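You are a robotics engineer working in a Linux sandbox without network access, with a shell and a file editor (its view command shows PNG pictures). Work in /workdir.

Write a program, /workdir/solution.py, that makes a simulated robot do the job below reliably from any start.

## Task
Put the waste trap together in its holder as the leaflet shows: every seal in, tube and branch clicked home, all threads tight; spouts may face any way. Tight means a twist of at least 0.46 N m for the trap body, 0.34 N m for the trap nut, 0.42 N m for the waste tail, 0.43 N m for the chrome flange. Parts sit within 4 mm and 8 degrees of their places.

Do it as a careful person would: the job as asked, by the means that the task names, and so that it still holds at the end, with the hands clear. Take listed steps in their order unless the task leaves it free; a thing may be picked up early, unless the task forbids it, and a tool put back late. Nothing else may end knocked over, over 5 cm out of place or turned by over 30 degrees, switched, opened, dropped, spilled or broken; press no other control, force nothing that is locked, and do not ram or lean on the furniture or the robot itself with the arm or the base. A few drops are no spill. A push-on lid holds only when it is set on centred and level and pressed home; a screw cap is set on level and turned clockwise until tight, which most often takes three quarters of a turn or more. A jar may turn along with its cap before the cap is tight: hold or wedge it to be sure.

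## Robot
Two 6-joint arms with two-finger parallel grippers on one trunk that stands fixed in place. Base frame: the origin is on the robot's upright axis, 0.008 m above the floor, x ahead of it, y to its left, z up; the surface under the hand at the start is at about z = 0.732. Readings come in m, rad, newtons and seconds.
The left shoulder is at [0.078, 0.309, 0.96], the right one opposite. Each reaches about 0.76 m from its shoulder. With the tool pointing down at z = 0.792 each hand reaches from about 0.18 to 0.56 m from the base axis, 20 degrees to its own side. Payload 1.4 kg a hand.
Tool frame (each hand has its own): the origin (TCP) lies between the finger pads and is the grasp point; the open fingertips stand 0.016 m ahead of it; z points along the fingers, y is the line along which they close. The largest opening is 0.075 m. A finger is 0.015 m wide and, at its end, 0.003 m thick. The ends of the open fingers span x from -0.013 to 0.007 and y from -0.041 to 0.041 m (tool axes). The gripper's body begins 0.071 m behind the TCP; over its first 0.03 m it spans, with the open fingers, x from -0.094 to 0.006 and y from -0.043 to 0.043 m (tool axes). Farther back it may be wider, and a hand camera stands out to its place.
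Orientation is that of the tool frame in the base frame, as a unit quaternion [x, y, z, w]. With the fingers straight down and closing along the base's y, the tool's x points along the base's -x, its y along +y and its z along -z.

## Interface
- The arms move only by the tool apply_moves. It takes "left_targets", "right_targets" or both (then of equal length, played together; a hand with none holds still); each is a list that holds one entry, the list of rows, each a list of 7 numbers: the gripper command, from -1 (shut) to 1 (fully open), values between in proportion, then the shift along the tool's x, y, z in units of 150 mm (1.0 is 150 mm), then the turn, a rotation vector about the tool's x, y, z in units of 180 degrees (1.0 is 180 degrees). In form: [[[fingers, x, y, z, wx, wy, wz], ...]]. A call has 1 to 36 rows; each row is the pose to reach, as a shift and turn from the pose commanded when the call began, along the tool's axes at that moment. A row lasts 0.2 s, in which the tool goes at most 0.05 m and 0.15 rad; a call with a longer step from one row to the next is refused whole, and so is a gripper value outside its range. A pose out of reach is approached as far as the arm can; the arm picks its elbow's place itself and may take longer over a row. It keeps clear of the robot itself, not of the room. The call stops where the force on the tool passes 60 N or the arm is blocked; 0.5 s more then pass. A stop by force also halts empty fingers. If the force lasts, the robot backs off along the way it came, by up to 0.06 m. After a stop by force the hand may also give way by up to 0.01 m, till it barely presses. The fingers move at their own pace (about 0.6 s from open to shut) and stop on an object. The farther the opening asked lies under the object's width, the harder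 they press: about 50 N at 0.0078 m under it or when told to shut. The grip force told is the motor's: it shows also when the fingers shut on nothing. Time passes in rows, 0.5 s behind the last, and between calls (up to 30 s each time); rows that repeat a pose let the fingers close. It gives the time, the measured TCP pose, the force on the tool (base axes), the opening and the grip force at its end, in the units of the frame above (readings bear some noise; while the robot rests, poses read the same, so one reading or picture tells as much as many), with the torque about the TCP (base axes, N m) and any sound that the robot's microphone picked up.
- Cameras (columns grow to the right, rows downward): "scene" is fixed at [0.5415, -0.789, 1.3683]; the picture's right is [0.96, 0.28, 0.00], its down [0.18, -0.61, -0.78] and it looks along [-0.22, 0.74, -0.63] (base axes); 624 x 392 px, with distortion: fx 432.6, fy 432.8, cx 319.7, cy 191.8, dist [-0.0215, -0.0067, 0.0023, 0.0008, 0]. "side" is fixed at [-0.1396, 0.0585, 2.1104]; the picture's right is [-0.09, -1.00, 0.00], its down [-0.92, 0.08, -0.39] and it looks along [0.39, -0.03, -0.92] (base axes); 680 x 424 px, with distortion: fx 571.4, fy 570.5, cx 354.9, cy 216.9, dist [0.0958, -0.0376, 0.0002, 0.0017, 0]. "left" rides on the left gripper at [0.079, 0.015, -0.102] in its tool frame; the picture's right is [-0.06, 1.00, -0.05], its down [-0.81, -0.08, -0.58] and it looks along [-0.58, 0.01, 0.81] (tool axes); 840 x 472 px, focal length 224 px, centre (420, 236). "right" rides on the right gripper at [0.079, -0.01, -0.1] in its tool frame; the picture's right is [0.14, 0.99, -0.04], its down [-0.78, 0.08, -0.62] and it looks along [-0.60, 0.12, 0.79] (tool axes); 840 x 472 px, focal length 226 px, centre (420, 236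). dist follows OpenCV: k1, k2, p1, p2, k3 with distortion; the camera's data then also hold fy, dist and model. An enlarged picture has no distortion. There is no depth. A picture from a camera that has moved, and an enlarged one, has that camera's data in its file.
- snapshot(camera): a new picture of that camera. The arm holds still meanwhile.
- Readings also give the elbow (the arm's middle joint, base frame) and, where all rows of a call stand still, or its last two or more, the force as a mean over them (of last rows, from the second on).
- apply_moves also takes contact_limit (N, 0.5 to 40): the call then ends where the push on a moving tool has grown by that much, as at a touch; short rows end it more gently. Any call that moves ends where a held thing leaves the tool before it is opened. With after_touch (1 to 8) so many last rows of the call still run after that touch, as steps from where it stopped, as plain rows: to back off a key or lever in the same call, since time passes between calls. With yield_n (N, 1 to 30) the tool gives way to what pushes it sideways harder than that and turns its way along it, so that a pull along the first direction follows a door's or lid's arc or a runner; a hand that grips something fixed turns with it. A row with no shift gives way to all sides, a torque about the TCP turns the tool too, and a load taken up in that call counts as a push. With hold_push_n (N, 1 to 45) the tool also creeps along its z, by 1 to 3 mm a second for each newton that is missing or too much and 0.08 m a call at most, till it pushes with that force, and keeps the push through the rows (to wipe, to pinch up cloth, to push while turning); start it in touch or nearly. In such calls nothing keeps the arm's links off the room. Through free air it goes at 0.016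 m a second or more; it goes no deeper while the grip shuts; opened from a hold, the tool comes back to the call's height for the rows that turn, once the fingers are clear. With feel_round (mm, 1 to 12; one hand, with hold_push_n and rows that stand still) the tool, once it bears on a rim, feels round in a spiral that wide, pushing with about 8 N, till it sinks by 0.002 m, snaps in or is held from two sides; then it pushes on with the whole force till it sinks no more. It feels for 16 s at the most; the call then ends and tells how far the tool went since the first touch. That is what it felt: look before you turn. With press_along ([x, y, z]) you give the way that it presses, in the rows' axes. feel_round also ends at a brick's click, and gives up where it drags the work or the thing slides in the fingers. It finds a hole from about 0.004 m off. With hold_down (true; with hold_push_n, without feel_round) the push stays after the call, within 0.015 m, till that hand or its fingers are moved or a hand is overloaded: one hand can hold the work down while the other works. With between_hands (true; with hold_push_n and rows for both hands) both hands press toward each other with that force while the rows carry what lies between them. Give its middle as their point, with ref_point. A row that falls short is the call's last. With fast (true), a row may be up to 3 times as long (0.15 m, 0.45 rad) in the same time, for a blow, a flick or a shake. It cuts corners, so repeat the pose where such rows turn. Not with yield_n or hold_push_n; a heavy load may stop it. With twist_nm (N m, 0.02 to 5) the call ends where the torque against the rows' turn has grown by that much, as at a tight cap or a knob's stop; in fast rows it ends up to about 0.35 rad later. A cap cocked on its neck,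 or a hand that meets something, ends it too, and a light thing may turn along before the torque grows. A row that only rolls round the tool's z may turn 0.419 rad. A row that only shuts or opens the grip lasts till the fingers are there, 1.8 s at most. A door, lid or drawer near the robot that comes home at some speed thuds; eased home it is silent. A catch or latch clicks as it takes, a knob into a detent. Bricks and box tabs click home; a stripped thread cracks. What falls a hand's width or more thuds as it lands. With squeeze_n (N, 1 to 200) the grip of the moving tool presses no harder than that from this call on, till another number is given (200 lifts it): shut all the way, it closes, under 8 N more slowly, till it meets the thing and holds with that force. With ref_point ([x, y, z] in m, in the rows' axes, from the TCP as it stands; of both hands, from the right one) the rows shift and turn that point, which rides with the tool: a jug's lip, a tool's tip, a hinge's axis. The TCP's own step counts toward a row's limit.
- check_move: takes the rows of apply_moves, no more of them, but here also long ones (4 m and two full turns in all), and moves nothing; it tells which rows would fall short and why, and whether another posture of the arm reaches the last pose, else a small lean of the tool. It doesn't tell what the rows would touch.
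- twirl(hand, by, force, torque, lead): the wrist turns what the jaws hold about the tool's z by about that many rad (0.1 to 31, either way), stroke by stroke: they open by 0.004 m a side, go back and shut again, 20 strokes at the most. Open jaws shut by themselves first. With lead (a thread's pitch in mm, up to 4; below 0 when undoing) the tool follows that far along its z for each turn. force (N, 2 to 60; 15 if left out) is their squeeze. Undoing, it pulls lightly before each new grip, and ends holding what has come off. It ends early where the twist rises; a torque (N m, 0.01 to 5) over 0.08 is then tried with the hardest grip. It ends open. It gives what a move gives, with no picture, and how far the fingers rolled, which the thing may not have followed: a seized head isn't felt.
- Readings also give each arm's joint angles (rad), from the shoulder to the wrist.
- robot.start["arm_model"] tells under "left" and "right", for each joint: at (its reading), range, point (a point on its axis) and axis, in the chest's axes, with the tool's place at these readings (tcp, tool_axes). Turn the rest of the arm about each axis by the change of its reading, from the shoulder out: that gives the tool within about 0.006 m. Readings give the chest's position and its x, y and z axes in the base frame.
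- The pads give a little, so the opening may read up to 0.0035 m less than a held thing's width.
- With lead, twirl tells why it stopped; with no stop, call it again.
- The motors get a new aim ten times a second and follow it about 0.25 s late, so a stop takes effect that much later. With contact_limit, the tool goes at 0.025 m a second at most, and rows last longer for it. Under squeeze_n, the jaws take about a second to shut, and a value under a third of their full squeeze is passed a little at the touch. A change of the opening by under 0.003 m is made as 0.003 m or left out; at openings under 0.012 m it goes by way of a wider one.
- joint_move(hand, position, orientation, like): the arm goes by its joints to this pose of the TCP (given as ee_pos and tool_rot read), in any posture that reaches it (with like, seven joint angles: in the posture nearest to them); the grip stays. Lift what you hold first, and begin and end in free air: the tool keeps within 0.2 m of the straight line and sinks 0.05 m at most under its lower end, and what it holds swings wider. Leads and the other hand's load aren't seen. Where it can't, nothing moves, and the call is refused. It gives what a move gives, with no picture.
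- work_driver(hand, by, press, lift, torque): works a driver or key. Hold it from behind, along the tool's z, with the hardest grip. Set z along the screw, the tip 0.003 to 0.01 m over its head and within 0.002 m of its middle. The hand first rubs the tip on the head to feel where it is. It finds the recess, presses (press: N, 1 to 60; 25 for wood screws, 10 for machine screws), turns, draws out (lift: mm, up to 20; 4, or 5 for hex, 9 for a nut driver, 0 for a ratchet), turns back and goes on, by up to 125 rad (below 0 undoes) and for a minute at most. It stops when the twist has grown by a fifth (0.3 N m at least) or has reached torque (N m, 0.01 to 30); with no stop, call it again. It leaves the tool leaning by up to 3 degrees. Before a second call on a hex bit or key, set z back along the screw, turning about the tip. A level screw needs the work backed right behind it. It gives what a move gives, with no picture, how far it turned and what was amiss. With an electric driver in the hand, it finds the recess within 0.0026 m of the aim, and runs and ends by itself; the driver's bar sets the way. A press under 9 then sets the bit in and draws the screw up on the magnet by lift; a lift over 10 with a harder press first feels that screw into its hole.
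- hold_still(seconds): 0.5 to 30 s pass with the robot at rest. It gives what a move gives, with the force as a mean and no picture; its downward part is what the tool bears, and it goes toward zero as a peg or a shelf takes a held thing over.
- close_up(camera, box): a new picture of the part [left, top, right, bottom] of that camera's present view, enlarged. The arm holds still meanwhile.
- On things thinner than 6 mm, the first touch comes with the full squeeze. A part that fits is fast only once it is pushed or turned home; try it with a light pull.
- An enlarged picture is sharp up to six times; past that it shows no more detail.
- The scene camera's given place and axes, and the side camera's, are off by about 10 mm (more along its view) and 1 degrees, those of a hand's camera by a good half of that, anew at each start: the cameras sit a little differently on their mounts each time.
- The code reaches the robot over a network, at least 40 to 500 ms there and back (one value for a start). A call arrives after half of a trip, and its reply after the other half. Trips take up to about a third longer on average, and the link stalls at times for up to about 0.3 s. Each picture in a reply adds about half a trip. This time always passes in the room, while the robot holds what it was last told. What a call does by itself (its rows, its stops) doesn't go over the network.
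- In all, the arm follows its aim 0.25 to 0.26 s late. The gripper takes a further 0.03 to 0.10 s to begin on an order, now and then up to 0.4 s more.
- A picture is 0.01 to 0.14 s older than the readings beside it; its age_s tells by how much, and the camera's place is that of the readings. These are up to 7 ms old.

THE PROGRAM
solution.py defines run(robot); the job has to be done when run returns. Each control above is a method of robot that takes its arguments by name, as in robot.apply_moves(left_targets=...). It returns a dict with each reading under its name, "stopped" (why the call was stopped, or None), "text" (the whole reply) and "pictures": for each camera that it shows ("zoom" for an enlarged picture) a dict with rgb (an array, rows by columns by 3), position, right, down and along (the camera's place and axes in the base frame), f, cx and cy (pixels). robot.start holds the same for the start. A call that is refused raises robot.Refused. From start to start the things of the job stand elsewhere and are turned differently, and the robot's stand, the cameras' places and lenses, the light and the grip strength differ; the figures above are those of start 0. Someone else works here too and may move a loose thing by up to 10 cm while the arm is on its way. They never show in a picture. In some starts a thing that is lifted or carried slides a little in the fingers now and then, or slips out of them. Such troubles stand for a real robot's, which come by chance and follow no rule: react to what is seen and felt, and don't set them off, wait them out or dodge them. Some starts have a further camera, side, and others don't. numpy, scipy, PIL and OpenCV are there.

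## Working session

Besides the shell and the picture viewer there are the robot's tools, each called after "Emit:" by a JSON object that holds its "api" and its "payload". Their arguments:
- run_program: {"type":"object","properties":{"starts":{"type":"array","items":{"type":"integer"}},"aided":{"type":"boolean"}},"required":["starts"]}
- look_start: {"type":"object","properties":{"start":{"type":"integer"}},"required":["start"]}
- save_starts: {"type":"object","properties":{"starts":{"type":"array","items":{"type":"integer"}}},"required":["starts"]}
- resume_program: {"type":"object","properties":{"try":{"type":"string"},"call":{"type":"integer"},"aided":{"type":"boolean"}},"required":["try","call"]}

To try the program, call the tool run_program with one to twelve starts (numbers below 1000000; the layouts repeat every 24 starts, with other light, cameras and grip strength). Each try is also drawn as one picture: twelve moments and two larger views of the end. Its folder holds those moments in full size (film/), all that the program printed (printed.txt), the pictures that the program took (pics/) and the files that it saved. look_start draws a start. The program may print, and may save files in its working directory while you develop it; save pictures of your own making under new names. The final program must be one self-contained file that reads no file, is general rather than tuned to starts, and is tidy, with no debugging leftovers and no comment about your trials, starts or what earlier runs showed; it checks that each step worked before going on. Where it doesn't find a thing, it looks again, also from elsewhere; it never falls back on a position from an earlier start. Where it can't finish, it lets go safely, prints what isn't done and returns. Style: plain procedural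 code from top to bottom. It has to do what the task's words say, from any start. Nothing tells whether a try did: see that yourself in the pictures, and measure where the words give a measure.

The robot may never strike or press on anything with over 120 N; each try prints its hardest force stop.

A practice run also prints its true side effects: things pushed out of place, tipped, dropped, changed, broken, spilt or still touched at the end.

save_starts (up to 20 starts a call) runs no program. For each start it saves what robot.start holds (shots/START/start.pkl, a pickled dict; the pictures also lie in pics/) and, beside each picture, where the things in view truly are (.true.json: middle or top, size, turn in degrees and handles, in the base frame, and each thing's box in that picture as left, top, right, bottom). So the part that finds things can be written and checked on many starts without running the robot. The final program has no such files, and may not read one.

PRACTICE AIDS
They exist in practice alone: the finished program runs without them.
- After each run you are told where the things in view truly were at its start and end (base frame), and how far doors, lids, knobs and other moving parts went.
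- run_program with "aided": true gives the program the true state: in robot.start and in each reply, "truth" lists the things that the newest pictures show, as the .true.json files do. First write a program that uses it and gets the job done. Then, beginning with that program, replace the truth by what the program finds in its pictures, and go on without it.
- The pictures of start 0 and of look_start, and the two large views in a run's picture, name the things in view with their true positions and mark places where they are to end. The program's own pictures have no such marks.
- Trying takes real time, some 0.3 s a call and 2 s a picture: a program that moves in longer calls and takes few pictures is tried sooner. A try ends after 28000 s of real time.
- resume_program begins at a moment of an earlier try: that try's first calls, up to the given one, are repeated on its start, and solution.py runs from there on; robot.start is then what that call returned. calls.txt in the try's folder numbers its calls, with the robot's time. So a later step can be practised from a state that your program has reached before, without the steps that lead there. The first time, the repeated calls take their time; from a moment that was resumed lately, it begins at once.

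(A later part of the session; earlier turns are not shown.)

```bash
cd /workdir && cat src/e_*.py src/f_*.py
```

```text
def section(name):
    return np.array(SECTIONS[name], float) * MM


def height_of(name):
    return section(name)[:, 1].max()


def radius_of(name):
    return section(name)[:, 0].max()


def solid(name, foot, axis=UP):
    return dict(name=name, foot=np.array(foot, float), axis=np.array(axis, float), spout=np.zeros(3))


def middle_of(part):
    return part["foot"] + part["axis"] * height_of(part["name"]) / 2


def top_of(part):
    return part["foot"] + part["axis"] * height_of(part["name"])


def is_lying(part):
    return abs(part["axis"][2]) < 0.7


def turned_over(part):
    return dict(part, foot=top_of(part), axis=-part["axis"])


def across_axes(axis):
    first = unit(np.cross(axis, [0.6, 0.8, 0.0] if abs(axis[2]) > 0.5 else UP))
    return first, np.cross(axis, first)


def box_around(part, margin):
    first, second = across_axes(part["axis"])
    angles = np.arange(8)[:, None] * np.pi / 4
    rim = (radius_of(part["name"]) + margin) * (np.cos(angles) * first + np.sin(angles) * second)
    return part["foot"] + np.r_[rim - margin * part["axis"], rim + (height_of(part["name"]) + margin) * part["axis"]]


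def cylinders_of(part):
    """Cylinders (foot, axis, radius, length) that enclose a part and its spout."""
    shapes = [(part["foot"], part["axis"], radius_of(part["name"]), height_of(part["name"]))]
    if part["spout"].any():
        height, radius, reach = SPOUTS[part["name"]]
        shapes.append((part["foot"] + height * part["axis"] + 0.02 * part["spout"], part["spout"], radius, reach - 0.02))
    return shapes


def cylinder_distance(points, foot, axis, radius, length):
    offset = points - foot
    along = offset @ axis
    out = np.sqrt(np.maximum(np.einsum("...i,...i", offset, offset) - along ** 2, 0)) - radius
    beyond = np.abs(along - length / 2) - length / 2
    return np.hypot(np.maximum(out, 0), np.maximum(beyond, 0)) + np.minimum(np.maximum(out, beyond), 0)


# ---------------------------------------------------------------- fitting a part's edges to a picture

def inside_part(part, points):
    filled = world.setdefault("filled", {})
    if part["name"] not in filled:
        corners = np.int32(np.round(section(part["name"]) / (0.1 * MM)))
        filled[part["name"]] = cv2.erode(cv2.fillPoly(np.zeros((800, 400), np.uint8), [corners + 2], 1), np.ones((5, 5))) > 0
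    offset = points - part["foot"]
    height = offset @ part["axis"]
    radius = np.sqrt(np.maximum((offset ** 2).sum(-1) - height ** 2, 0))
    return filled[part["name"]][np.clip(height * 1e4 + 2.5, 0, 799).astype(int), np.clip(radius * 1e4 + 2.5, 5, 399).astype(int)]


def behind_hand(view, points):
    position, axes, _ = arm_at(view["hand"], view["q"])
    start = (points - position) @ axes
    way = (view["place"] - position) @ axes - start
    half = view["gap"] / 2
    pieces = [[(0, -side, 0, -half), (0, side, 0.35, half + 0.009), (1, 0, 0, 0.008), (0, 0, 1, 0.017), (-1, 0, 1, 0.019)]
              for side in (-1, 1)]
    pieces.append([(0, 0, 1, -0.055), (1, 0, 0, 0.014), (0, 1, 0, 0.07), (0, -1, 0, 0.07), (-1, 0, 0, 0.1)])
    hidden = np.zeros(len(points), bool)
    for planes in map(np.array, pieces):
        slope = way @ planes[:, :3].T
        meet = (planes[:, 3] - start @ planes[:, :3].T) / np.where(np.abs(slope) < 1e-9, 1e-9, slope)
        hidden |= np.where(slope < 0, meet, 0).max(1) < np.where(slope >= 0, meet, 1).min(1)
    return hidden


def in_picture(view, points, border=3):
    pixels = project(view, points)
    return ((pixels > border) & (pixels < np.array(view["rgb"].shape[1::-1]) - 1 - border)).all(-1)


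def visible_edges(part, view, others=(), spacing=1.5 * MM):
    """Points on the part's rims and flanks that the view can show, and the edges' directions there."""
    corners, axis = section(part["name"]), part["axis"]
    eye = view["place"] - part["foot"]
    toward = unit(eye - (eye @ axis) * axis)
    sideways, points, directions = np.cross(axis, toward), [], []
    for (radius, height), (next_radius, next_height) in zip(corners, np.roll(corners, -1, axis=0)):
        if radius > 0:
            angles = np.linspace(0, 2 * np.pi, int(2 * np.pi * radius / spacing), endpoint=False)[:, None]
            points.append(height * axis + radius * (np.cos(angles) * toward + np.sin(angles) * sideways))
            directions.append(np.cos(angles) * sideways - np.sin(angles) * toward)
        if radius == next_radius > 0 and next_height - height > 2.5 * MM and eye @ toward > 1.5 * radius:
            heights = np.arange(height + spacing / 4, next_height, spacing / 2)[:, None]
            cos = radius / (eye @ toward)
            for side in (-1, 1):
                points.append(heights * axis + radius * (cos * toward + side * np.sqrt(1 - cos ** 2) * sideways))
                directions.append(axis + 0 * heights)
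    points, directions = part["foot"] + np.concatenate(points), np.concatenate(directions)
    keep = in_picture(view, points) & ~behind_hand(view, points)
    points, directions = points[keep], directions[keep]
    lengths = np.r_[np.arange(0.5, 12, 0.7), np.arange(12, 90, 1.5)][:, None, None] * MM
    sight = points + lengths * unit(view["place"] - points)
    keep = ~np.any([inside_part(thing, sight).any(0) for thing in (part, *others)], axis=0)
    return points[keep], directions[keep]


def edge_normals(view, points, directions):
    along = unit(project(view, points + 0.1 * MM * directions) - project(view, points))
    return along[..., ::-1] * [1, -1]


def edge_tensor(rgb, blur):
    """Products of the colour gradients, (xx, xy, yy) per pixel, in units of the picture's grain."""
    smooth = cv2.GaussianBlur(np.float32(rgb), (0, 0), blur)
    dx, dy = cv2.Scharr(smooth, -1, 1, 0) / 32, cv2.Scharr(smooth, -1, 0, 1) / 32
    tensor = np.stack([(dx * dx).sum(-1), (dx * dy).sum(-1), (dy * dy).sum(-1)], -1)
    return tensor / np.float32(4 * np.median(tensor[::3, ::3, 0] + tensor[::3, ::3, 2]) + 2.0)


def edge_strength(tensor, normals):
    x, y = normals[..., 0], normals[..., 1]
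    across = tensor[..., 0] * x * x + 2 * tensor[..., 1] * x * y + tensor[..., 2] * y * y
    along = tensor[..., 0] + tensor[..., 2] - across
    return np.maximum(np.sqrt(np.maximum(across, 0)) - 1.5 * np.sqrt(np.maximum(along, 0)), 0)


def nearest_edges(view, pixels, normals, reach):
    """For each point, how many pixels along its normal the likeliest edge lies, and how clear that is."""
    if "tensor" not in view:
        view["tensor"] = edge_tensor(view["rgb"], 0.9)
    steps = np.arange(-np.ceil(reach) - 1, np.ceil(reach) + 1.5, 0.5)
    spots = np.float32(pixels[:, None] + steps[:, None] * normals[:, None])
    strength = edge_strength(cv2.remap(view["tensor"], spots, None, cv2.INTER_LINEAR), normals[:, None])
    before, here, after = strength[:, :-2], strength[:, 1:-1], strength[:, 2:]
    clear = np.where((here >= before) & (here > after), here / (here + 2), 0)
    rows, best = np.arange(len(pixels)), (clear * np.exp(-0.7 * (steps[1:-1] / reach) ** 2)).argmax(1)
    before, here, after = before[rows, best], here[rows, best], after[rows, best]
    return steps[1:-1][best] + 0.25 * np.clip((after - before) / np.maximum(2 * here - before - after, 1e-6), -1, 1), clear[rows, best]


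def pixels_per_metre(view, point):
    return view["f"] / ((point - view["place"]) @ view["axes"][:, 2])


def moved(part, shift, rotation=np.zeros(3), pivot=None):
    pivot, matrix = middle_of(part) if pivot is None else pivot, turn(rotation)
    return dict(part, foot=pivot + shift + matrix @ (part["foot"] - pivot), axis=matrix @ part["axis"], spout=matrix @ part["spout"])


def edge_maps(view, shrink):
    """For twelve directions, how much clearer than its surroundings an edge is at each pixel of the shrunk picture."""
    small = cv2.resize(view["rgb"], None, fx=shrink, fy=shrink, interpolation=cv2.INTER_AREA)
    tensor, maps = edge_tensor(small, 0.8), []
    for angle in np.arange(12) * np.pi / 12:
        strength = edge_strength(tensor, np.float32([np.cos(angle), np.sin(angle)]))
        strength = strength / (strength + 2)
        maps.append(cv2.GaussianBlur(strength, (0, 0), 0.8) - cv2.GaussianBlur(strength, (0, 0), 5))
    return maps


def direction_bins(view, points, directions):
    normals = edge_normals(view, points, directions)
    return np.round(np.arctan2(normals[..., 1], normals[..., 0]) * 12 / np.pi).astype(int) % 12


def rough_shift(view, points, directions, sideways, depth):
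    """The shift of some edges, within the limits across and along the view, that best covers the picture's edges."""
    if len(points) < 10:
        return np.zeros(3)
    centre = points.mean(0)
    shrink = min(1.0, 2000 / pixels_per_metre(view, centre))
    reach = int(sideways * shrink * pixels_per_metre(view, centre)) + 1
    maps = [np.pad(one, reach + 40) for one in edge_maps(view, shrink)]
    last_pixel = np.array(maps[0].shape[::-1]) - 2 * reach - 1
    bins, offsets = direction_bins(view, points, directions), np.arange(-reach, reach + 1)
    likely = 1 - 0.2 * (offsets[:, None] ** 2 + offsets ** 2) / reach ** 2
    line, best = unit(centre - view["place"]), (-np.inf, np.zeros(3))
    for farther in np.linspace(-depth, depth, 2 * int(depth / (0.012 * np.linalg.norm(centre - view["place"]))) + 3):
        pixels = np.round((project(view, points + farther * line) + 0.5) * shrink - 0.5).astype(int) + 40
        total = np.zeros_like(likely)
        for (column, row), direction in zip(np.clip(pixels, 0, last_pixel), bins):
            total += maps[direction][row:row + len(offsets), column:column + len(offsets)]
        total *= likely * (1 - 0.1 * (farther / depth) ** 2)
        row, column = np.unravel_index(total.argmax(), total.shape)
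        if total.max() > best[0]:
            there = centre + farther * line
            across = view["axes"][:, :2] @ offsets[[column, row]] / (shrink * pixels_per_metre(view, there))
            best = (total.max(), farther * line + across)
    return best[1]


def fit_edges(sightings, pivot, shift_spread, tilt_spread, reaches=(1.5, 1.0, 0.7, 0.5, 0.4), finder=nearest_edges):
    """Shift and turn about the pivot that bring edges (view, points, directions) onto those in the pictures.

    The third result is the share of the edges that were found.
    """
    spread, total = np.r_[np.broadcast_to(shift_spread, 3), np.broadcast_to(tilt_spread, 3)], np.zeros(6)
    sightings = [sighting for sighting in sightings if len(sighting[1]) >= 10]
    if not sightings:
        return total[:3], total[3:], 0.0
    for reach in reaches:
        matrix, slopes, misses, weights = turn(total[3:]), [], [], []
        for view, points, directions in sightings:
            levers, scale = (points - pivot) @ matrix.T, pixels_per_metre(view, pivot)
            points = pivot + total[:3] + levers
            pixels, normals = project(view, points), edge_normals(view, points, directions @ matrix.T)
            miss, clear = finder(view, pixels, normals, max(reach * MM * scale, 1.0 + reach))
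            slope = np.transpose([((project(view, points + 1e-5 * e) - pixels) * normals).sum(1) * 1e5 for e in np.eye(3)])
            blur = max(0.35 * reach * MM * scale, 0.5)
            slopes.append(np.c_[slope, np.cross(levers, slope)] / blur)
            misses.append(miss / blur)
            weights.append(clear)
        slopes, misses, weights, step = np.concatenate(slopes), np.concatenate(misses), np.concatenate(weights), np.zeros(6)
        for _ in range(4):
            weighted = slopes * (0.3 * weights / (1 + (misses - slopes @ step) ** 2) ** 2)[:, None]
            step = np.linalg.solve(weighted.T @ slopes + np.diag(spread ** -2.0), weighted.T @ misses - total / spread ** 2)
        total += step
    return total[:3], total[3:], float(np.mean(np.minimum(2 * weights, 1) * (np.abs(misses - slopes @ step) < 1.5)))


def group_edges(parts, view, others, spacing=1.5 * MM):
    edges = [visible_edges(part, view, [p for p in (*parts, *others) if p is not part], spacing) for part in parts]
    return np.concatenate([e[0] for e in edges]), np.concatenate([e[1] for e in edges])


def refine(parts, views, others=(), shift_spread=5 * MM, tilt_spread=0.5 * DEG, **options):
    """Move a rigid group of parts onto the edges in the views. Returns it and the share of its edges that were found."""
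    pivot = middle_of(parts[-1])
    sightings = [(view, *group_edges(parts, view, others)) for view in views]
    shift, rotation, share = fit_edges(sightings, pivot, shift_spread, tilt_spread, **options)
    return [moved(part, shift, rotation, pivot) for part in parts], share


def measure(parts, view, others=(), sideways=8 * MM, depth=8 * MM, tilt_spread=0.5 * DEG):
    """Find a rigid group of parts near where it is expected in a view."""
    shift = rough_shift(view, *group_edges(parts, view, others, 2 * MM), sideways, depth)
    return refine([moved(part, shift) for part in parts], [view], others, tilt_spread=tilt_spread)


# ---------------------------------------------------------------- self-calibration

# Poses from which the left hand looks over the board: x, y, z, azimuth, lean. The right hand mirrors them.
SURVEY_POSES = [(0.33, 0.33, 0.96, 5, 0), (0.40, 0.36, 0.93, 80, -25), (0.47, 0.20, 0.93, 45, 25),
                (0.38, 0.10, 0.91, 55, -15), (0.27, 0.12, 0.90, -15, 0), (0.41, 0.03, 0.91, -30, 10),
                (0.52, 0.15, 0.97, -25, 30), (0.50, 0.10, 0.90, 10, 50), (0.43, 0.20, 0.91, -110, -20), (0.50, 0.36, 0.93, -60, 20)]
PARK = np.array([0.9, -0.1, 1.75, 1.3, 0.0, 0.0])
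# An arm's fit: six joint offsets (degrees), its camera's shift (mm) and turn (degrees), and the sag of three joints.
FIT_SPREAD = np.array([2.0] * 6 + [0.3] * 3 + [0.6] * 3 + [0.6] * 3)
FINGER_OUTLINE = np.array([(6.6, 16.3, -31.3), (6.4, 7.6, -10.3), (6.6, 2.4, 16.3), (5.6, 0, 16.5), (-6.3, 0, 15.8),
                           (-31, 0.8, -12)]) * MM


def park_joints(hand):
    return PARK * [SIDE[hand], 1, 1, 1, 1, 1]


def survey_joints(hand, pose):
    x, y, z, azimuth, lean = pose
    return joints_for(hand, np.array([x, y * SIDE[hand], z]), tool_axes(azimuth * SIDE[hand] * DEG, lean * DEG))


def clear_of_hand(view):
    """A mask of the pixels that do not show the camera's own hand."""
    position, axes, _ = arm_at(view["hand"], view["q"])
    outline = np.array([[0.007, 0.05, 0.025], [0.01, 0.075, -0.06], [0.01, 0.075, -0.14]])
    outline = project(view, position + np.r_[outline, outline[::-1] * [1, -1, 1]] @ axes.T)
    return cv2.fillPoly(np.ones(view["rgb"].shape[:2], np.uint8), [np.int32(outline)], 0)


def features(view):
    gray, mask = cv2.cvtColor(view["rgb"], cv2.COLOR_RGB2GRAY), clear_of_hand(view)
    points, codes = cv2.SIFT_create(2000, contrastThreshold=0.015, enable_precise_upscale=True).detectAndCompute(gray, mask)
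    flat = (np.array([point.pt for point in points]) - view["centre"]) / view["f"]
    return np.c_[flat, np.ones(len(flat))], np.sqrt(codes / codes.sum(1, keepdims=True))


def shared_features(views):
    """Pairs of sight lines, in their cameras' axes, that two views have of one spot."""
    found, pairs = [features(view) for view in views], []
    for i, (lines_i, codes_i) in enumerate(found):
        for j, (lines_j, codes_j) in enumerate(found[:i]):
            distance = 2 - 2 * codes_i @ codes_j.T
            best, (first, second) = distance.argmin(1), np.partition(distance, 1, axis=1)[:, :2].T
            good = (first < 0.62 * second) & (distance.argmin(0)[best] == np.arange(len(best)))
            a, b = lines_i[good], lines_j[best[good]]
            near = np.abs(miss_angles(views[i], views[j], unit(a), unit(b))) < 9 * DEG
            if near.sum() < 20:
                continue
            _, agree = cv2.findEssentialMat(a[near, :2], b[near, :2], np.eye(3), cv2.RANSAC, 0.999, 1.2 / views[i]["f"])
            if agree is not None and agree.sum() >= 15:
                chosen = np.flatnonzero(near)[agree.ravel() > 0]
                chosen = chosen[::1 + len(chosen) // 80]
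                pairs.append((i, j, unit(a[chosen]), unit(b[chosen])))
    return pairs


def miss_angles(one, other, a, b):
    """By what angle sight lines of two views miss each other."""
    base, a, b = unit(other["place"] - one["place"]), a @ one["axes"].T, b @ other["axes"].T
    normal_a, normal_b = np.cross(base, a), np.cross(base, b)
    return (normal_a * b).sum(1) / np.sqrt((normal_a ** 2).sum(1) + (normal_b ** 2).sum(1) + 1e-3)


def robust_fit(residuals, start, spread, scales, step=1e-3):
    """Gauss-Newton with a prior about the start and a Cauchy loss whose scale shrinks."""
    values = np.array(start, float)
    for scale in scales:
        now = residuals(values)
        slopes = np.transpose([(residuals(values + step * e) - now) / step for e in np.eye(len(values))])
        weighted = slopes / (1 + (now / scale) ** 2)[:, None]
        values = values - np.linalg.solve(weighted.T @ slopes + np.diag(spread ** -2.0),
                                          weighted.T @ now + (values - start) / spread ** 2)
    return values


def finger_edges(hand, q, gap):
    position, axes, _ = arm_at(hand, q)
    sides = np.diff(FINGER_OUTLINE, axis=0)
    counts = np.ceil(np.linalg.norm(sides, axis=1) / (1.4 * MM)).astype(int)
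    shares = np.concatenate([(np.arange(count) + 0.5) / count for count in counts])[:, None]
    directions = np.repeat(sides, counts, axis=0)
    points = np.repeat(FINGER_OUTLINE[:-1], counts, axis=0) + shares * directions + [0, gap / 2, 0]
    return position + np.r_[points, points * [1, -1, 1]] @ axes.T, unit(np.r_[directions, directions * [1, -1, 1]]) @ axes.T


def calibrate_mount(view):
    """Find where a camera sits on its hand from the fingers' outline in its picture."""
    hand = view["hand"]
    position, axes, _ = arm_at(hand, view["q"])
    points, directions = finger_edges(hand, view["q"], view["gap"])
    rough = rough_shift(view, points, directions, 22 * MM, 20 * MM)
    shift, _, share = fit_edges([(view, points + rough, directions)], position + rough, 5 * MM, 0.6 * DEG)
    if share > 0.6:
        world[hand]["fit"][6:9] -= (rough + shift) @ axes / MM
    return share > 0.6


def calibrate(views):
    """Fit both arms' joint errors and camera mounts so that the sight lines of all views meet."""
    pairs = shared_features(views)

    def residuals(values):
        for view in views:
            locate_camera(view, values.reshape(2, -1)[HANDS.index(view["hand"])])
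        return np.concatenate([miss_angles(views[i], views[j], a, b) for i, j, a, b in pairs]) / (0.25 * DEG)

    values = robust_fit(residuals, np.concatenate([world[hand]["fit"] for hand in HANDS]), np.tile(FIT_SPREAD, 2), [10, 5, 3, 2, 1, 0.7, 0.5, 0.5])
    for hand, fit in zip(HANDS, values.reshape(2, -1)):
        world[hand]["fit"] = fit
    return np.median(np.abs(residuals(values)))
```

```bash
cd /workdir && cat src/g_*.py src/i_*.py
```

```text
# ---------------------------------------------------------------- finding the board and the parts

CELL = 1.5 * MM
WORK_AREA = np.array([[0.14, -0.58], [0.84, 0.62]])


def cell_places(area, z=0.0):
    x, y = (np.arange(low, high, CELL, dtype=np.float32) for low, high in area.T)
    return np.stack(np.broadcast_arrays(x[:, None], y, np.float32(z)), -1)


def from_above(view, picture, area, z):
    """A picture laid onto the level plane at height z, as cells of the area (rows along x)."""
    steps = np.array([[0, CELL, 0], [CELL, 0, 0], [*area[0], z] - view["place"]]) @ view["axes"]
    lens = np.array([[view["f"], 0, view["centre"][0]], [0, view["f"], view["centre"][1]], [0, 0, 1]])
    size = [len(np.arange(low, high, CELL)) for low, high in area.T[::-1]]
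    return cv2.warpPerspective(picture, lens @ steps.T, size, flags=cv2.INTER_LINEAR | cv2.WARP_INVERSE_MAP,
                               borderMode=cv2.BORDER_REPLICATE)


def view_weights(views, area, z):
    """How much each view counts for each cell: near and steep views count most."""
    weights = []
    for view in views:
        sight = cell_places(area, z) - np.float32(view["place"])
        distance = np.linalg.norm(sight, axis=-1)
        shown = from_above(view, np.pad(clear_of_hand(view)[4:-4, 4:-4], 4), area, z) * (sight @ view["axes"][:, 2] > 0)
        weights.append(shown * (sight[..., 2] / distance) ** 2 * np.minimum(0.25 / distance, 1))
    return np.float32(weights / (np.sum(weights, axis=0) + 0.05))


def greenness(view):
    red, green, blue = np.moveaxis(cv2.GaussianBlur(np.float32(view["rgb"]), (0, 0), 0.7), -1, 0)
    return np.clip((np.log((green + 10) / (red + 10)) - 0.24) / 0.12, 0, 1) * (green > 0.85 * blue)


def green_share(views, area, z):
    """For each cell at height z, the share of the views that see the green board behind it."""
    return sum(weight * from_above(view, greenness(view), area, z) for view, weight in zip(views, view_weights(views, area, z)))


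def level_edges(views, weights, area, z):
    """The edges on which the views agree at height z, as cosine and sine of their doubled direction."""
    total = 0
    for view, weight in zip(views, weights):
        flat = cv2.GaussianBlur(np.float32(from_above(view, view["rgb"], area, z)), (0, 0), 0.6)
        dx, dy = cv2.Scharr(flat, -1, 0, 1), cv2.Scharr(flat, -1, 1, 0)
        xx, xy, yy = (np.einsum("ijk,ijk->ij", a, b) for a, b in ((dx, dx), (dx, dy), (dy, dy)))
        total = total + np.stack([xx - yy, 2 * xy]) * (weight / (xx + yy + (32 * 14) ** 2))
    return total


def open_rims(name, flipped):
    """Radius, height and visible share of the rims that a standing part shows from above."""
    corners = section(name)
    ways = heading(np.arange(12) * np.pi / 6) * 0.6 + UP * (-0.8 if flipped else 0.8)
    sight = (corners @ [[1, 0, 0], [0, 0, 1]])[:, None] + np.arange(0.5, 60)[:, None, None, None] * MM * ways
    shares = 1 - inside_part(solid(name, np.zeros(3)), sight).any(0).mean(1)
    return [(radius, height_of(name) - height if flipped else height, share)
            for (radius, height), share in zip(corners, shares) if radius > 5 * MM and share > 0.3]


def standing_scores(views, area, feet, flipped=False):
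    """For each (name, height of its lower end), a map of how well its rims fit the edges about each cell."""
    weights, levels = view_weights(views, area, feet[0][1] + 0.03), {}
    x, y = np.mgrid[-22:23, -22:23] * CELL
    for name, foot in feet:
        total, mass = 0, 0
        for radius, height, share in open_rims(name, flipped):
            level = round((foot + height) / (3 * MM))
            if level not in levels:
                levels[level] = level_edges(views, weights, area, level * 3 * MM)
            band = share * np.clip(1 - np.abs(np.hypot(x, y) - radius) / CELL, 0, 1)
            total += sum(cv2.filter2D(edges, -1, band * wave(2 * np.arctan2(y, x))) for edges, wave in zip(levels[level], (np.cos, np.sin)))
            mass += share * band.sum()
        yield total / np.float32(mass)


def peaks(score, area, count):
    """The places and values of a map's highest local maxima."""
    rows, columns = np.nonzero((score == cv2.dilate(score, np.ones((15, 15)))) & (score > 0))
    best = np.argsort(-score[rows, columns])[:count]
    return [(area[0] + CELL * np.array([rows[i], columns[i]]), score[rows[i], columns[i]]) for i in best]


def board_outline(views, z):
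    green = cv2.morphologyEx(np.uint8(green_share(views, WORK_AREA, z) > 0.35), cv2.MORPH_OPEN, np.ones((7, 7)))
    outline = max(cv2.findContours(green, cv2.RETR_EXTERNAL, cv2.CHAIN_APPROX_SIMPLE)[0], key=cv2.contourArea)
    return WORK_AREA[0] + CELL * cv2.boxPoints(cv2.minAreaRect(outline))[:, ::-1]


def find_board(views):
    """The board's middle, axes and height; the height is the one at which the seals on their bars are sharpest."""
    heights = np.arange(0.723, 0.785, 3 * MM)
    corners = board_outline(views, heights.mean())
    area = np.array([corners.min(0) - 0.05, corners.max(0) + 0.05])
    scores = [score.max() for score in standing_scores(views, area, [(name, z + BAR_HEIGHT) for z in heights for name in RINGS])]
    z = heights[ndimage.gaussian_filter1d(np.reshape(scores, (len(heights), -1)).sum(1), 1).argmax()]
    corners = board_outline(views, z)
    along = unit(np.r_[max(np.diff(corners, axis=0), key=np.linalg.norm), 0])
    along *= np.sign(along[1])
    world["board"] = dict(centre=np.r_[corners.mean(0), z], axes=np.transpose([np.cross(along, UP), along, UP]), area=area)


def best_views(views, part, count):
    """The views that show a part from nearest by and most steeply."""
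    def worth(view):
        sight, box = view["place"] - middle_of(part), box_around(part, 0)
        return np.mean(in_picture(view, box) & ~behind_hand(view, box)) ** 3 * sight[2] / (sight @ sight)

    return [view for view in sorted(views, key=worth, reverse=True)[:count] if worth(view) > 0.1]


def sample(view, picture, points, *more):
    pixels = np.clip(np.round(project(view, points)), 0, np.array(view["rgb"].shape[1::-1]) - 1).astype(int)
    return picture[(pixels[..., 1], pixels[..., 0], *more)]


def tint(colours):
    """Red against green, blue against green, and brightness, all as logarithms."""
    red, green, blue = np.moveaxis(np.log(np.float32(colours) + 10), -1, 0)
    return np.stack([np.clip(red - green, -1.0, 1.3), np.maximum(blue - green, -1.2), green], -1)


def likeness(name, colours):
    """From 0 to 1, how much the colours look like the part."""
    mean, spread = np.float32(TINTS.get(name, WHITE))
    return np.exp(-0.5 * (((tint(colours) - mean) / spread) ** 2).sum(-1))


def colour_match(name, views, points):
    return np.mean([likeness(name, sample(view, view["rgb"], points)) for view in views], axis=0)


def points_within(part):
    cache = world.setdefault("within", {})
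    if part["name"] not in cache:
        points = np.random.default_rng(0).uniform([-0.03, -0.03, 0], [0.03, 0.03, 0.07], (30000, 3))
        cache[part["name"]] = points[inside_part(solid(part["name"], np.zeros(3)), points)][:120]
    return part["foot"] + cache[part["name"]] @ [*across_axes(part["axis"]), part["axis"]]


def edge_match(part, views, shifts):
    """For each shift of a part, how well its edges cover those in the views."""
    total = np.zeros(len(shifts))
    for view in views:
        if "maps" not in view:
            view["maps"] = np.stack([np.int8(127 * one) for one in edge_maps(view, 1.0)], -1)
        points, directions = visible_edges(part, view, spacing=3 * MM)
        if len(points):
            total += sample(view, view["maps"], points + shifts[:, None], direction_bins(view, points, directions)).mean(1) / 127
    return total / len(views)


def judge(part, views, step=CELL):
    """Shift a guess to where it fits best, and score it by its rims, its other edges and its colour."""
    steps = step * np.arange(-3, 4)
    shifts = np.stack(np.meshgrid(steps, steps, [-2 * MM, 0, 2 * MM]), -1).reshape(-1, 3)
    edges = edge_match(part, views, shifts)
    part = moved(part, shifts[edges.argmax()])
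    colour = colour_match(part["name"], views, points_within(part)).mean()
    return dict(part, score=(part.get("rims", 3 * edges.max()) + 3 * edges.max()) * colour)


def board_height():
    return world["board"]["centre"][2]


def beyond_board(points):
    """How far points lie outside the board's outline; negative inside."""
    offset = (points - world["board"]["centre"]) @ world["board"]["axes"]
    return (np.abs(offset[..., :2]) - BOARD_HALF).max(-1)


def standing_guesses(feet, views, area, flipped=False):
    guesses = []
    for (name, z), scores in zip(feet, standing_scores(views, area, feet, flipped)):
        ranked = []
        for place, rims in peaks(scores, area, 40):
            guess = dict(solid(name, [*place, z + flipped * height_of(name)], -UP if flipped else UP), rims=rims)
            near = best_views(views, guess, 6)
            if near and beyond_board(guess["foot"]) < (0.08 if z < board_height() else 0.04):
                ranked.append((rims * colour_match(name, near, points_within(guess)).mean(), guess, near))
        guesses += [judge(guess, near) for _, guess, near in sorted(ranked, key=lambda entry: -entry[0])[:6]]
    return guesses


def lying_guesses(name, views, area, known):
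    """Guesses for a part that lies on its side, where its colour shows and no known part is."""
    cells = cell_places(area, board_height() + radius_of(name))
    match = sum(weight * colour_match(name, [view], cells) for view, weight in zip(views, view_weights(views, area, cells[0, 0, 2])))
    match *= beyond_board(cells) < 0.03
    for shape in (shape for part in known for shape in cylinders_of(part)):
        match *= cylinder_distance(cells, *shape) > 3 * MM
    guesses = []
    for place, _ in peaks(cv2.GaussianBlur(np.float32(match), (0, 0), 8), area, 5):
        middle = np.r_[place, cells[0, 0, 2]]
        angles = np.arange(0, 180 if name == "dip tube" else 360, 12) * DEG
        tries = [solid(name, middle - axis * height_of(name) / 2, axis) for axis in heading(angles)]
        near = best_views(views, tries[0], 5)
        if near:
            best = max((judge(guess, near, 2 * CELL) for guess in tries), key=lambda guess: guess["score"])
            tries = [moved(best, along * best["axis"], UP * angle * DEG) for angle in (-8, -4, 0, 4, 8) for along in (-0.008, 0, 0.008)]
            guesses.append(max((judge(guess, near) for guess in tries), key=lambda guess: guess["score"]))
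    return guesses


def share_out(guesses, known):
    """Choose among the guesses so that each part has its own place and the scores add up highest."""
    def same_place(one, other):
        return np.linalg.norm((middle_of(one) - middle_of(other))[:2]) < 0.033

    sites, names = [], sorted({guess["name"] for guess in guesses})
    for guess in sorted(guesses, key=lambda guess: -guess["score"]):
        if not any(same_place(guess, part) for part in known):
            site = next((site for site in sites if same_place(guess, next(iter(site.values())))), None)
            if site is None:
                sites.append(site := {})
            site.setdefault(guess["name"], guess)
    scores = np.reshape([site[name]["score"] if name in site else 0 for site in sites for name in names], (len(sites), len(names)))
    return [sites[i][names[j]] for i, j in zip(*linear_sum_assignment(-scores)) if scores[i, j] > 0.08]


def with_spout(part, views):
    """Add the direction of a part's spout: the one in which all views show its colour."""
    views, (first, second) = best_views(views, part, 6), across_axes(part["axis"])
    if part["name"] not in SPOUTS or not views:
        return part
    height, radius, reach = SPOUTS[part["name"]]
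    angles = np.arange(0, 360, 5)[:, None] * DEG
    ways = np.cos(angles) * first + np.sin(angles) * second
    points = np.array([part["foot"] + far * ways + (height + up * radius) * part["axis"] + aside * radius * np.cross(part["axis"], ways)
                       for far in np.linspace(0.032, reach - 0.002, 5) for aside, up in ((0, 0), (-0.7, 0), (0.7, 0), (0, 0.7), (0, -0.7))])
    match = np.sort([colour_match(part["name"], [view], points) for view in views], axis=0)[:4].mean((0, 1))
    return dict(part, spout=ways[ndimage.gaussian_filter1d(match, 1, mode="wrap").argmax()])


def find_parts(views):
    area = world["board"]["area"]
    feet = [(name, board_height() + BAR_HEIGHT * (name in RINGS)) for name in SECTIONS if name != "dip tube"]
    parts = [with_spout(part, views) for part in share_out(standing_guesses(feet, views, area), [])]
    parts += share_out(lying_guesses("dip tube", views, area, parts), parts)
    world["parts"] = {part["name"]: part for part in parts}
    world["bars"] = [part for part in parts if part["name"] in RINGS]


# ---------------------------------------------------------------- the survey

def survey():
    """Look over the board with both hands, calibrate the arms from these pictures, and find the parts."""
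    views = []
    for hand in HANDS:
        go(hand, [park_joints(hand)], gap=0.05)
    for hand in HANDS:
        mounted = False
        for pose in SURVEY_POSES:
            go(hand, [survey_joints(hand, pose)], rest=2)
            views.append(look(hand))
            if not mounted:
                fingers = finger_edges(hand, true_joints(hand), 0.085)[0]
                mounted = calibrate_mount(look(hand, np.r_[fingers, fingers + 0.02 * true_pose(hand)[1][:, 2]]))
        go(hand, [park_joints(hand)])
    calibrate([locate_camera(view) for view in views])
    find_board(views)
    find_parts(views)
    board = world["board"]
    for hand in HANDS:
        for far in (0.11, -0.09):
            spot, taken = board["centre"] + board["axes"] @ [far, 0.32 * SIDE[hand], 0], []
            for _ in range(2):
                taken += view_from_above(hand, spot, taken)
            views += taken
    calibrate(views)
    find_board(views)
    find_parts(views)
    for name in [name for name in SECTIONS if name not in world["parts"]]:
        world["parts"].update({name: part for part in find_again(name, views, world["board"]["area"] + [[-0.04], [0.04]])})
    return views


def find_again(name, views, area):
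    """Find a part that has been moved or has fallen, whichever way up it is now."""
    others = [part for other, part in world["parts"].items() if other != name]
    feet = [(name, board_height() + raised) for raised in (0, -BOARD_STEP, BAR_HEIGHT)[:2 + (name in RINGS)]]
    guesses = standing_guesses(feet, views, area)
    if name not in EITHER_WAY_UP:
        guesses += [dict(guess, score=0.9 * guess["score"]) for guess in standing_guesses(feet[:1], views, area, flipped=True)]
    if name not in RINGS or all(guess["score"] < 0.3 for guess in guesses):
        guesses += [dict(guess, score=0.9 * guess["score"]) for guess in lying_guesses(name, views, area, others)]
    log('  guesses', [(r1(g['foot'], 1e3, 0), r1(g['axis']), round(float(g['score']), 2)) for g in sorted(guesses, key=lambda g: -g['score'])[:4]])
    return [with_spout(part, views) for part in share_out(guesses, others) if part["score"] > 0.2]


def check_trap(name):
    """Look with one hand, then with the other, whether a part is on the trap."""
    for hand in HANDS:
        (cost, spin), load = min(((fitting_spin(hand, load), load) for load in ways_to_hold(name, range(20, 61, 10))),
                                 key=lambda option: option[0][0] + option[1]["lean"])
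        if cost < np.inf:
            take_turn(hand)
            travel(hand, joints_holding(hand, load, rim_for(name) + 0.04 * UP, spin), FULL_GAP, rest=1)
            if is_on_trap(hand, name):
                return True
            del world["parts"][name]
    return False


def search(name):
    """Look for a part, first round its last known place, then all over the board."""
    board, last = world["board"], world["parts"].pop(name, None)
    spots = [board["centre"] + board["axes"] @ [far, aside, 0] for aside in (-0.3, -0.15, 0.15, 0.3) for far in (-0.08, 0.09)]
    if last and name in SEATS and over_trap(last) and check_trap(name):
        return
    if last:
        spots = [np.r_[last["foot"][:2], board_height()], *sorted(spots, key=lambda spot: np.linalg.norm(spot - last["foot"]))]
    for spot in spots:
        hand, views = nearest_hand(spot), []
        for _ in range(3):
            views += view_from_above(hand, spot, views)
        dbg_views(views)
        for part in find_again(name, views, np.array([spot[:2] - 0.15, spot[:2] + 0.15])) if views else []:
            world["parts"][name] = part
            world["missing"].discard(name)
            return
    raise RuntimeError(f"the {name} is nowhere to be seen")
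```

```bash
cd /workdir && cat src/h_*.py
```

```text
# ---------------------------------------------------------------- keeping clear of things

# Spheres (x, y, z, radius) in mm along the tool's axes; a finger's y counts from its pad.
FINGER_SPHERES = np.array([(x, radius - 0.3, z, radius) for z, radius, xs in [
    (14.5, 1.5, (5, 0, -5)), (8, 2.5, (4.5, -4, -11)), (0, 3.5, (3.5, -7, -17)), (-12, 5, (2.5, -12, -26)),
    (-28, 9, (0, -19, -38)), (-48, 13, (-3, -28, -53)), (-70, 15, (-5, -40, -72))] for x in xs]) * MM
HAND_SPHERES = np.array([(-19, 20, -90, 30), (-19, -20, -90, 30), (-69, 20, -90, 30), (-69, -20, -90, 30), (-44, 0, -125, 46),
                         (-44, 0, -166, 48), (20, 0, -120, 24), (50, 0, -114, 22)]) * MM


def load_spheres(load):
    name, (first, second) = load["name"], across_axes(load["axis"])
    angles, size = np.arange(10)[:, None] * np.pi / 5, min(6 * MM, height_of(name) / 2)
    rim = (radius_of(name) - size) * (np.cos(angles) * first + np.sin(angles) * second)
    spheres = [np.c_[load["foot"] + rim + height * load["axis"], np.full(10, size)] for height in (size, height_of(name) - size)]
    return np.vstack(spheres + [np.r_[foot + axis * (length - radius / 2), 1.2 * radius] for foot, axis, radius, length in cylinders_of(load)[1:]])


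def box_distance(points, half):
    outside = np.abs(points) - half
    return np.linalg.norm(np.maximum(outside, 0), axis=-1) + np.minimum(outside.max(-1), 0)


def room_distance(points, ignore):
    """Distance from the parts, their bars, the holder, the leaflet, what stands beside the board, and the robot's trunk."""
    board, along = world["board"], world["board"]["axes"][:, 1]
    shapes = [shape for part in world["parts"].values() for shape in cylinders_of(part)[part["name"] in ignore:]]
    for ring_place in world["bars"]:
        half = radius_of(ring_place["name"]) + 5 * MM
        shapes.append((ring_place["foot"] - 6 * MM * UP - half * along, along, 7.5 * MM, 2 * half))
    local = (points - board["centre"]) @ board["axes"]
    far, aside, high = local[..., 0], np.abs(local[..., 1]), local[..., 2]
    nearest = np.minimum.reduce([
        box_distance(local - [0.0425, 0, 0], [0.05, 0.05, 0.016]),
        np.maximum.reduce([0.47 * (high + 0.011) - 0.88 * (far - 0.194), aside - 0.25, high - 0.27]),
        np.maximum.reduce([0.8 * high - 0.6 * (far - 0.21), 0.2 - far, high - 0.27]),
        np.maximum.reduce([0.85 * (high - 0.015) - 0.53 * (aside - 0.405), 0.405 - aside, -0.12 - far, high - 0.2]),
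        box_distance(points - [0, 0, 0.82], [0.172, 0.47, 0.043])])
    for shape in shapes:
        nearest = np.minimum(nearest, cylinder_distance(points, *shape))
    return nearest


def clearance(hand, q, gap, load=None, ignore=(), landing=False):
    """How near the arm at joint angles q, and what it holds, come to anything.

    In a landing the fingers and their load may come right down to the board.
    """
    position, axes, joints = arm_at(hand, q)
    finger = FINGER_SPHERES + [0, gap / 2, 0, 0]
    low = np.vstack([finger, finger * [1, -1, 1, 1]] + ([load_spheres(load)] if load else []))
    lens, frame = world[hand]["mount"]
    camera = [np.r_[lens + world[hand]["fit"][6:9] * MM - behind * frame[:, 2], 18 * MM] for behind in (7 * MM, 26 * MM)]
    local = np.vstack([low, HAND_SPHERES, *camera])
    forearm = np.array([[0, 0, 1, 0], [0, 0.25, 0.75, 0], [0, 0.5, 0.5, 0]]) @ joints
    centres = np.concatenate([position[..., None, :] + local[:, :3] @ np.swapaxes(axes, -1, -2), forearm], -2)
    radii = np.r_[local[:, 3], 0.05, 0.045, 0.045]
    over_board = centres[..., 2] - board_height() - radii
    if landing:
        leeway = np.where(np.arange(len(low)) < 2 * len(finger), 1 * MM, 6 * MM)
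        over_board[..., :len(low)] = 5 * (over_board[..., :len(low)] + leeway)
    return np.minimum(room_distance(centres, ignore) - radii, over_board).min(-1)


def free_path(hand, goal, gap):
    """Waypoints to true joint angles that keep clear of everything."""
    start, state, rng = true_joints(hand), world[hand], np.random.default_rng(0)

    def free(q):
        return clearance(hand, q, max(gap, state["gap"]), state["load"])

    def raised(q, count):
        position, axes, _ = arm_at(hand, q)
        shifts = rng.uniform(0.01, 0.2, (count, 1)) * UP - rng.uniform(-0.02, 0.16, (count, 1)) * heading(q[0])
        return joints_for(hand, position + shifts, np.broadcast_to(axes, (count, 3, 3)))

    def costs(vias):
        corners = np.concatenate([np.broadcast_to(start, vias[:, :1].shape), vias, np.broadcast_to(goal, vias[:, :1].shape)], 1)
        path = np.concatenate([np.linspace(corners[:, i], corners[:, i + 1], 10 + 8 * (i == 1), axis=1) for i in range(3)], 1)
        places = arm_at(hand, path)[0]
        wanted = np.minimum.reduce([np.full(path.shape[:2], 0.025)] + [
            min(free(end), 0.025) - 0.002 + 0.25 * np.linalg.norm(places - arm_at(hand, end)[0], axis=-1) for end in (start, goal)])
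        lacking = np.maximum(wanted - free(path), 0).max(1)
        astray = np.maximum(beyond_board(places) + 0.04, 0).mean(1) * (state["load"] is not None)
        return lacking, 200 * lacking + np.linalg.norm(np.diff(places, axis=1), axis=-1).sum(1) + 10 * astray

    vias = np.linspace(start, goal, 4)[None, 1:3]
    if costs(vias)[0][0] > 0:
        middle = raised((start + goal) / 2, 30)
        vias = np.concatenate([vias, np.stack([middle, (middle + 3 * goal) / 4], 1), np.stack([raised(start, 70), raised(goal, 70)], 1)])
        vias = np.clip(vias, JOINT_LOW + 0.08, JOINT_HIGH - 0.08)
        vias = vias[[costs(vias)[1].argmin()]]
    return [*vias[0], goal]


def travel(hand, goal, gap=None, rest=0):
    gap = world[hand]["gap"] if gap is None else gap
    for _ in range(3):
        if world[hand]["stopped"]:
            renew_command(hand)
        if go(hand, free_path(hand, goal, gap), gap=gap, rest=rest):
            rise(hand, 0.04)
        elif np.abs(world[hand]["aim"] - read_joints(hand)).max() < 4 * DEG:
            return
        world[hand]["stopped"] = True
    raise RuntimeError(f"something is in the {hand} arm's way")


def park(hand):
    if np.abs(true_joints(hand) - park_joints(hand)).max() > 0.15:
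        travel(hand, park_joints(hand))


def nearest_hand(spot):
    return HANDS[int(spot[1] < 0)]


def take_turn(hand):
    """Only one arm is over the board at a time."""
    park(HANDS[hand == "left"])


# ---------------------------------------------------------------- choosing grasps and viewpoints

# Where a part is held, across or by its wall: height of the fingertips over its foot, and its width there, in mm.
GRIPS = {"trap body": (53.5, 41.3), "dip tube": (48, 32), "yellow slip ring": (-4.5, 40), "trap nut": (6, 50.8),
         "hose branch": (42.5, 41.4), "blue washer": (-5, 51), "waste tail": (25, 38.8), "overflow collar": (5.5, 51),
         "chrome flange": (15, 58), "basin stopper": (16, 15)}
WALL_GRIPS = {"black cup seal": (-1.2, 3.3), "red pipe seal": (-1.2, 3), "blue washer": (-1.2, 3.9), "orange sink seal": (-0.5, 6.5)}
EITHER_WAY_UP = (*RINGS, "overflow collar")
LEANS = np.r_[-175:50:5, 50:60:2, 60:181:5]  # finest where the arm is at the end of its reach


def is_soft(name):
    """Whether a ring has to be taken by its wall to stay round. The washer, taken off its bar, also does in a grip across."""
    return name in WALL_GRIPS and not (name == "blue washer" and world["washer on bar"])


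def grip_on(name):
    return np.multiply((WALL_GRIPS if is_soft(name) else GRIPS)[name], MM)


def opening_for(name):
    return min(FULL_GAP, grip_on(name)[1] + (11 if is_soft(name) else 15 if name == "dip tube" else 22) * MM)


def as_held(name, lean, side=0):
    """A part in the tool's frame when the fingers lean by that much against its axis; a seal stands out to one side."""
    axis = np.array([-np.sin(lean), 0, -np.cos(lean)])
    height = grip_on(name)[0] + 6.6 * MM * abs(np.sin(lean)) + 8 * MM * np.cos(lean)
    aside = side * (radius_of(name) - grip_on(name)[1] / 2)
    return dict(solid(name, PINCH - height * axis + [0, aside, 0], axis), lean=lean, side=side, width=grip_on(name)[1])


def by_spout(load):
    """The same hold, moved to the end of the part's spout."""
    (height, radius, reach), spout = SPOUTS[load["name"]], np.cross(load["axis"], [0, 1, 0])
    return dict(load, foot=PINCH - (height + 5 * MM) * load["axis"] - (reach - 6 * MM) * spout, spout=spout, width=2 * radius)


def ways_to_hold(name, leans):
    return [as_held(name, lean * DEG, side) for lean in leans for side in ((-1, 1) if is_soft(name) else (0,))]


def tips_under(load):
    """How far the fingertips reach below a held part's foot."""
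    return ((load["foot"] - FINGER_OUTLINE[3:5]) @ load["axis"]).max()


def tilted_to(axis):
    """The shortest turn from upright to the axis."""
    return turn(unit(np.cross(UP, axis) + [1e-9, 0, 0]) * np.arccos(np.clip(axis[2], -1, 1)))


def joints_holding(hand, load, foot, spin, axis=UP):
    """Joint angles that bring a held part to a place; spin is the tool's azimuth about the part's axis."""
    across = unit(np.array([0, 1, 0]) - load["axis"][1] * load["axis"])
    axes = tilted_to(axis) @ turn(np.multiply.outer(spin, UP)) @ np.array([np.cross(across, load["axis"]), across, load["axis"]])
    position = foot - axes @ load["foot"]
    return joints_for(hand, position, np.broadcast_to(axes, (*position.shape, 3)))


def strain(hand, q, gap, load=None, ignore=()):
    """A cost for joint angles: high near obstacles and joint limits, infinite where the arm cannot be."""
    room = np.minimum(joint_room(q), joint_room(q - world[hand]["fit"][:6] * DEG))
    cost, possible = np.full(room.shape, np.inf), room > 0.03
    if possible.any():
        free, (_, _, bend, _, yaw, roll) = clearance(hand, q[possible], gap, load, ignore, landing=True), q[possible].T
        cost[possible] = (np.where(free > -2 * MM, 4 * np.exp(-np.maximum(free, -0.01) / (3.5 * MM)), np.inf)
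                          + 2 * np.exp(-room[possible] / 0.1) + 3 * np.maximum(1.25 - bend, 0) ** 2 + 0.3 * yaw ** 2 + 0.1 * roll ** 2)
    return cost


SPINS = np.arange(-180, 180, 8) * DEG


def best_spin(hand, load, pose, rise, ignore=(), carried=False):
    """Cost and spin of the best way to hold a part in a pose and at some height above that."""
    support = board_height() + (0 if is_lying(pose) else max(tips_under(load) + 3 * MM, 0))
    sunk = max(support - box_around(pose, 0)[:, 2].min(), -6 * MM * is_lying(pose))
    feet = pose["foot"] + (sunk + np.array([0, 0.5, 1])[:, None, None] * rise) * UP
    q = joints_holding(hand, load, feet, SPINS, pose["axis"])
    cost = strain(hand, q, opening_for(load["name"]), load if carried else None, (load["name"], *ignore)).max(0)
    if load["spout"].any() and not carried:
        cost += (np.linalg.norm(arm_at(hand, q[0])[1] @ load["spout"] - pose["spout"], axis=1) / (12 * DEG)) ** 4
    return cost.min(), SPINS[cost.argmin()]


def hover_height(part):
    """How far over its grasp the hand first looks at a part."""
    top = box_around(part, 0)[:, 2].max()
    return 0.03 + max(0.0, top - (part["foot"] + grip_on(part["name"])[0] * part["axis"])[2])


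def over_trap(part):
    return np.linalg.norm((middle_of(part) - world["parts"]["trap cup"]["foot"])[:2]) < 0.035


def on_bar(part):
    return part["foot"][2] > board_height() + BAR_HEIGHT / 2 and not over_trap(part)


def best_grasp(hand, load, part):
    """The best way to get a part as it lies into this hold: cost, the pose that it is taken to have, and spin."""
    poses = [(0.0, part)]
    gripped = part["foot"] + sum(((PINCH - load["foot"]) @ load[way]) * part[way] for way in ("axis", "spout"))
    if is_lying(part):
        poses += [((angle / 3) ** 2, moved(part, 0, angle * DEG * UP, gripped)) for angle in (-10, -5, 5, 10)]
        if part["name"] in EITHER_WAY_UP:
            poses += [(cost, turned_over(pose)) for cost, pose in poses]
    elif 0 < part["axis"][2] < np.cos(3 * DEG):
        poses.append((np.arccos(part["axis"][2]) / (10 * DEG), moved(part, 0, -turn_vector(tilted_to(part["axis"])), gripped)))
    options = []
    missed = sum(2 * np.exp(-((load["lean"] - lean) / 0.2) ** 2) for *hold, lean in world["missed"] if hold == [hand, load["side"]])
    for extra, pose in poses:
        cost, spin = best_spin(hand, load, pose, hover_height(pose), world["fitted"] if over_trap(pose) else ())
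        options.append((cost + extra + missed, pose, spin))
    return min(options, key=lambda option: option[0])


def viewpoints(hand, spot, lowest, seed=0):
    """Free joint angles at which a hand, at least so high over a spot, has that in view, and its lines of sight to it."""
    rng = np.random.default_rng(seed)
    axes = tool_axes(rng.uniform(-np.pi, np.pi, 9000), rng.uniform(-30, 40, 9000) * DEG)
    position = spot + rng.uniform([-0.2, -0.2, lowest], [0.15, 0.2, lowest + 0.09], (9000, 3))
    place, frame = world[hand]["mount"]
    sight = spot - position - axes @ place
    seen = np.einsum("ni,nij->nj", unit(sight), axes @ frame)
    q = joints_for(hand, position, axes)
    usable = (joint_room(q) > 0.12) & (np.abs(seen[:, 0]) < 0.45) & (seen[:, 1] < -0.15) & (seen[:, 1] > -0.5) & (seen[:, 2] > 0)
    usable[usable] = clearance(hand, q[usable], world[hand]["gap"]) > 0.02
    return q[usable], sight[usable]


def view_from_above(hand, spot, taken=()):
    """Take a wide picture of a spot from a steep and near viewpoint that differs from those of the views taken."""
    q, sight = viewpoints(hand, spot, 0.11, len(taken))
    worth = -unit(sight)[:, 2] - 2 * np.linalg.norm(sight, axis=1)
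    for view in taken:
        worth -= 0.6 * np.exp(-(np.linalg.norm(unit(sight) - unit(spot - view["place"]), axis=1) / 0.45) ** 2)
    if not len(q):
        return []
    take_turn(hand)
    travel(hand, q[worth.argmax()], rest=2)
    return [look(hand)]
```

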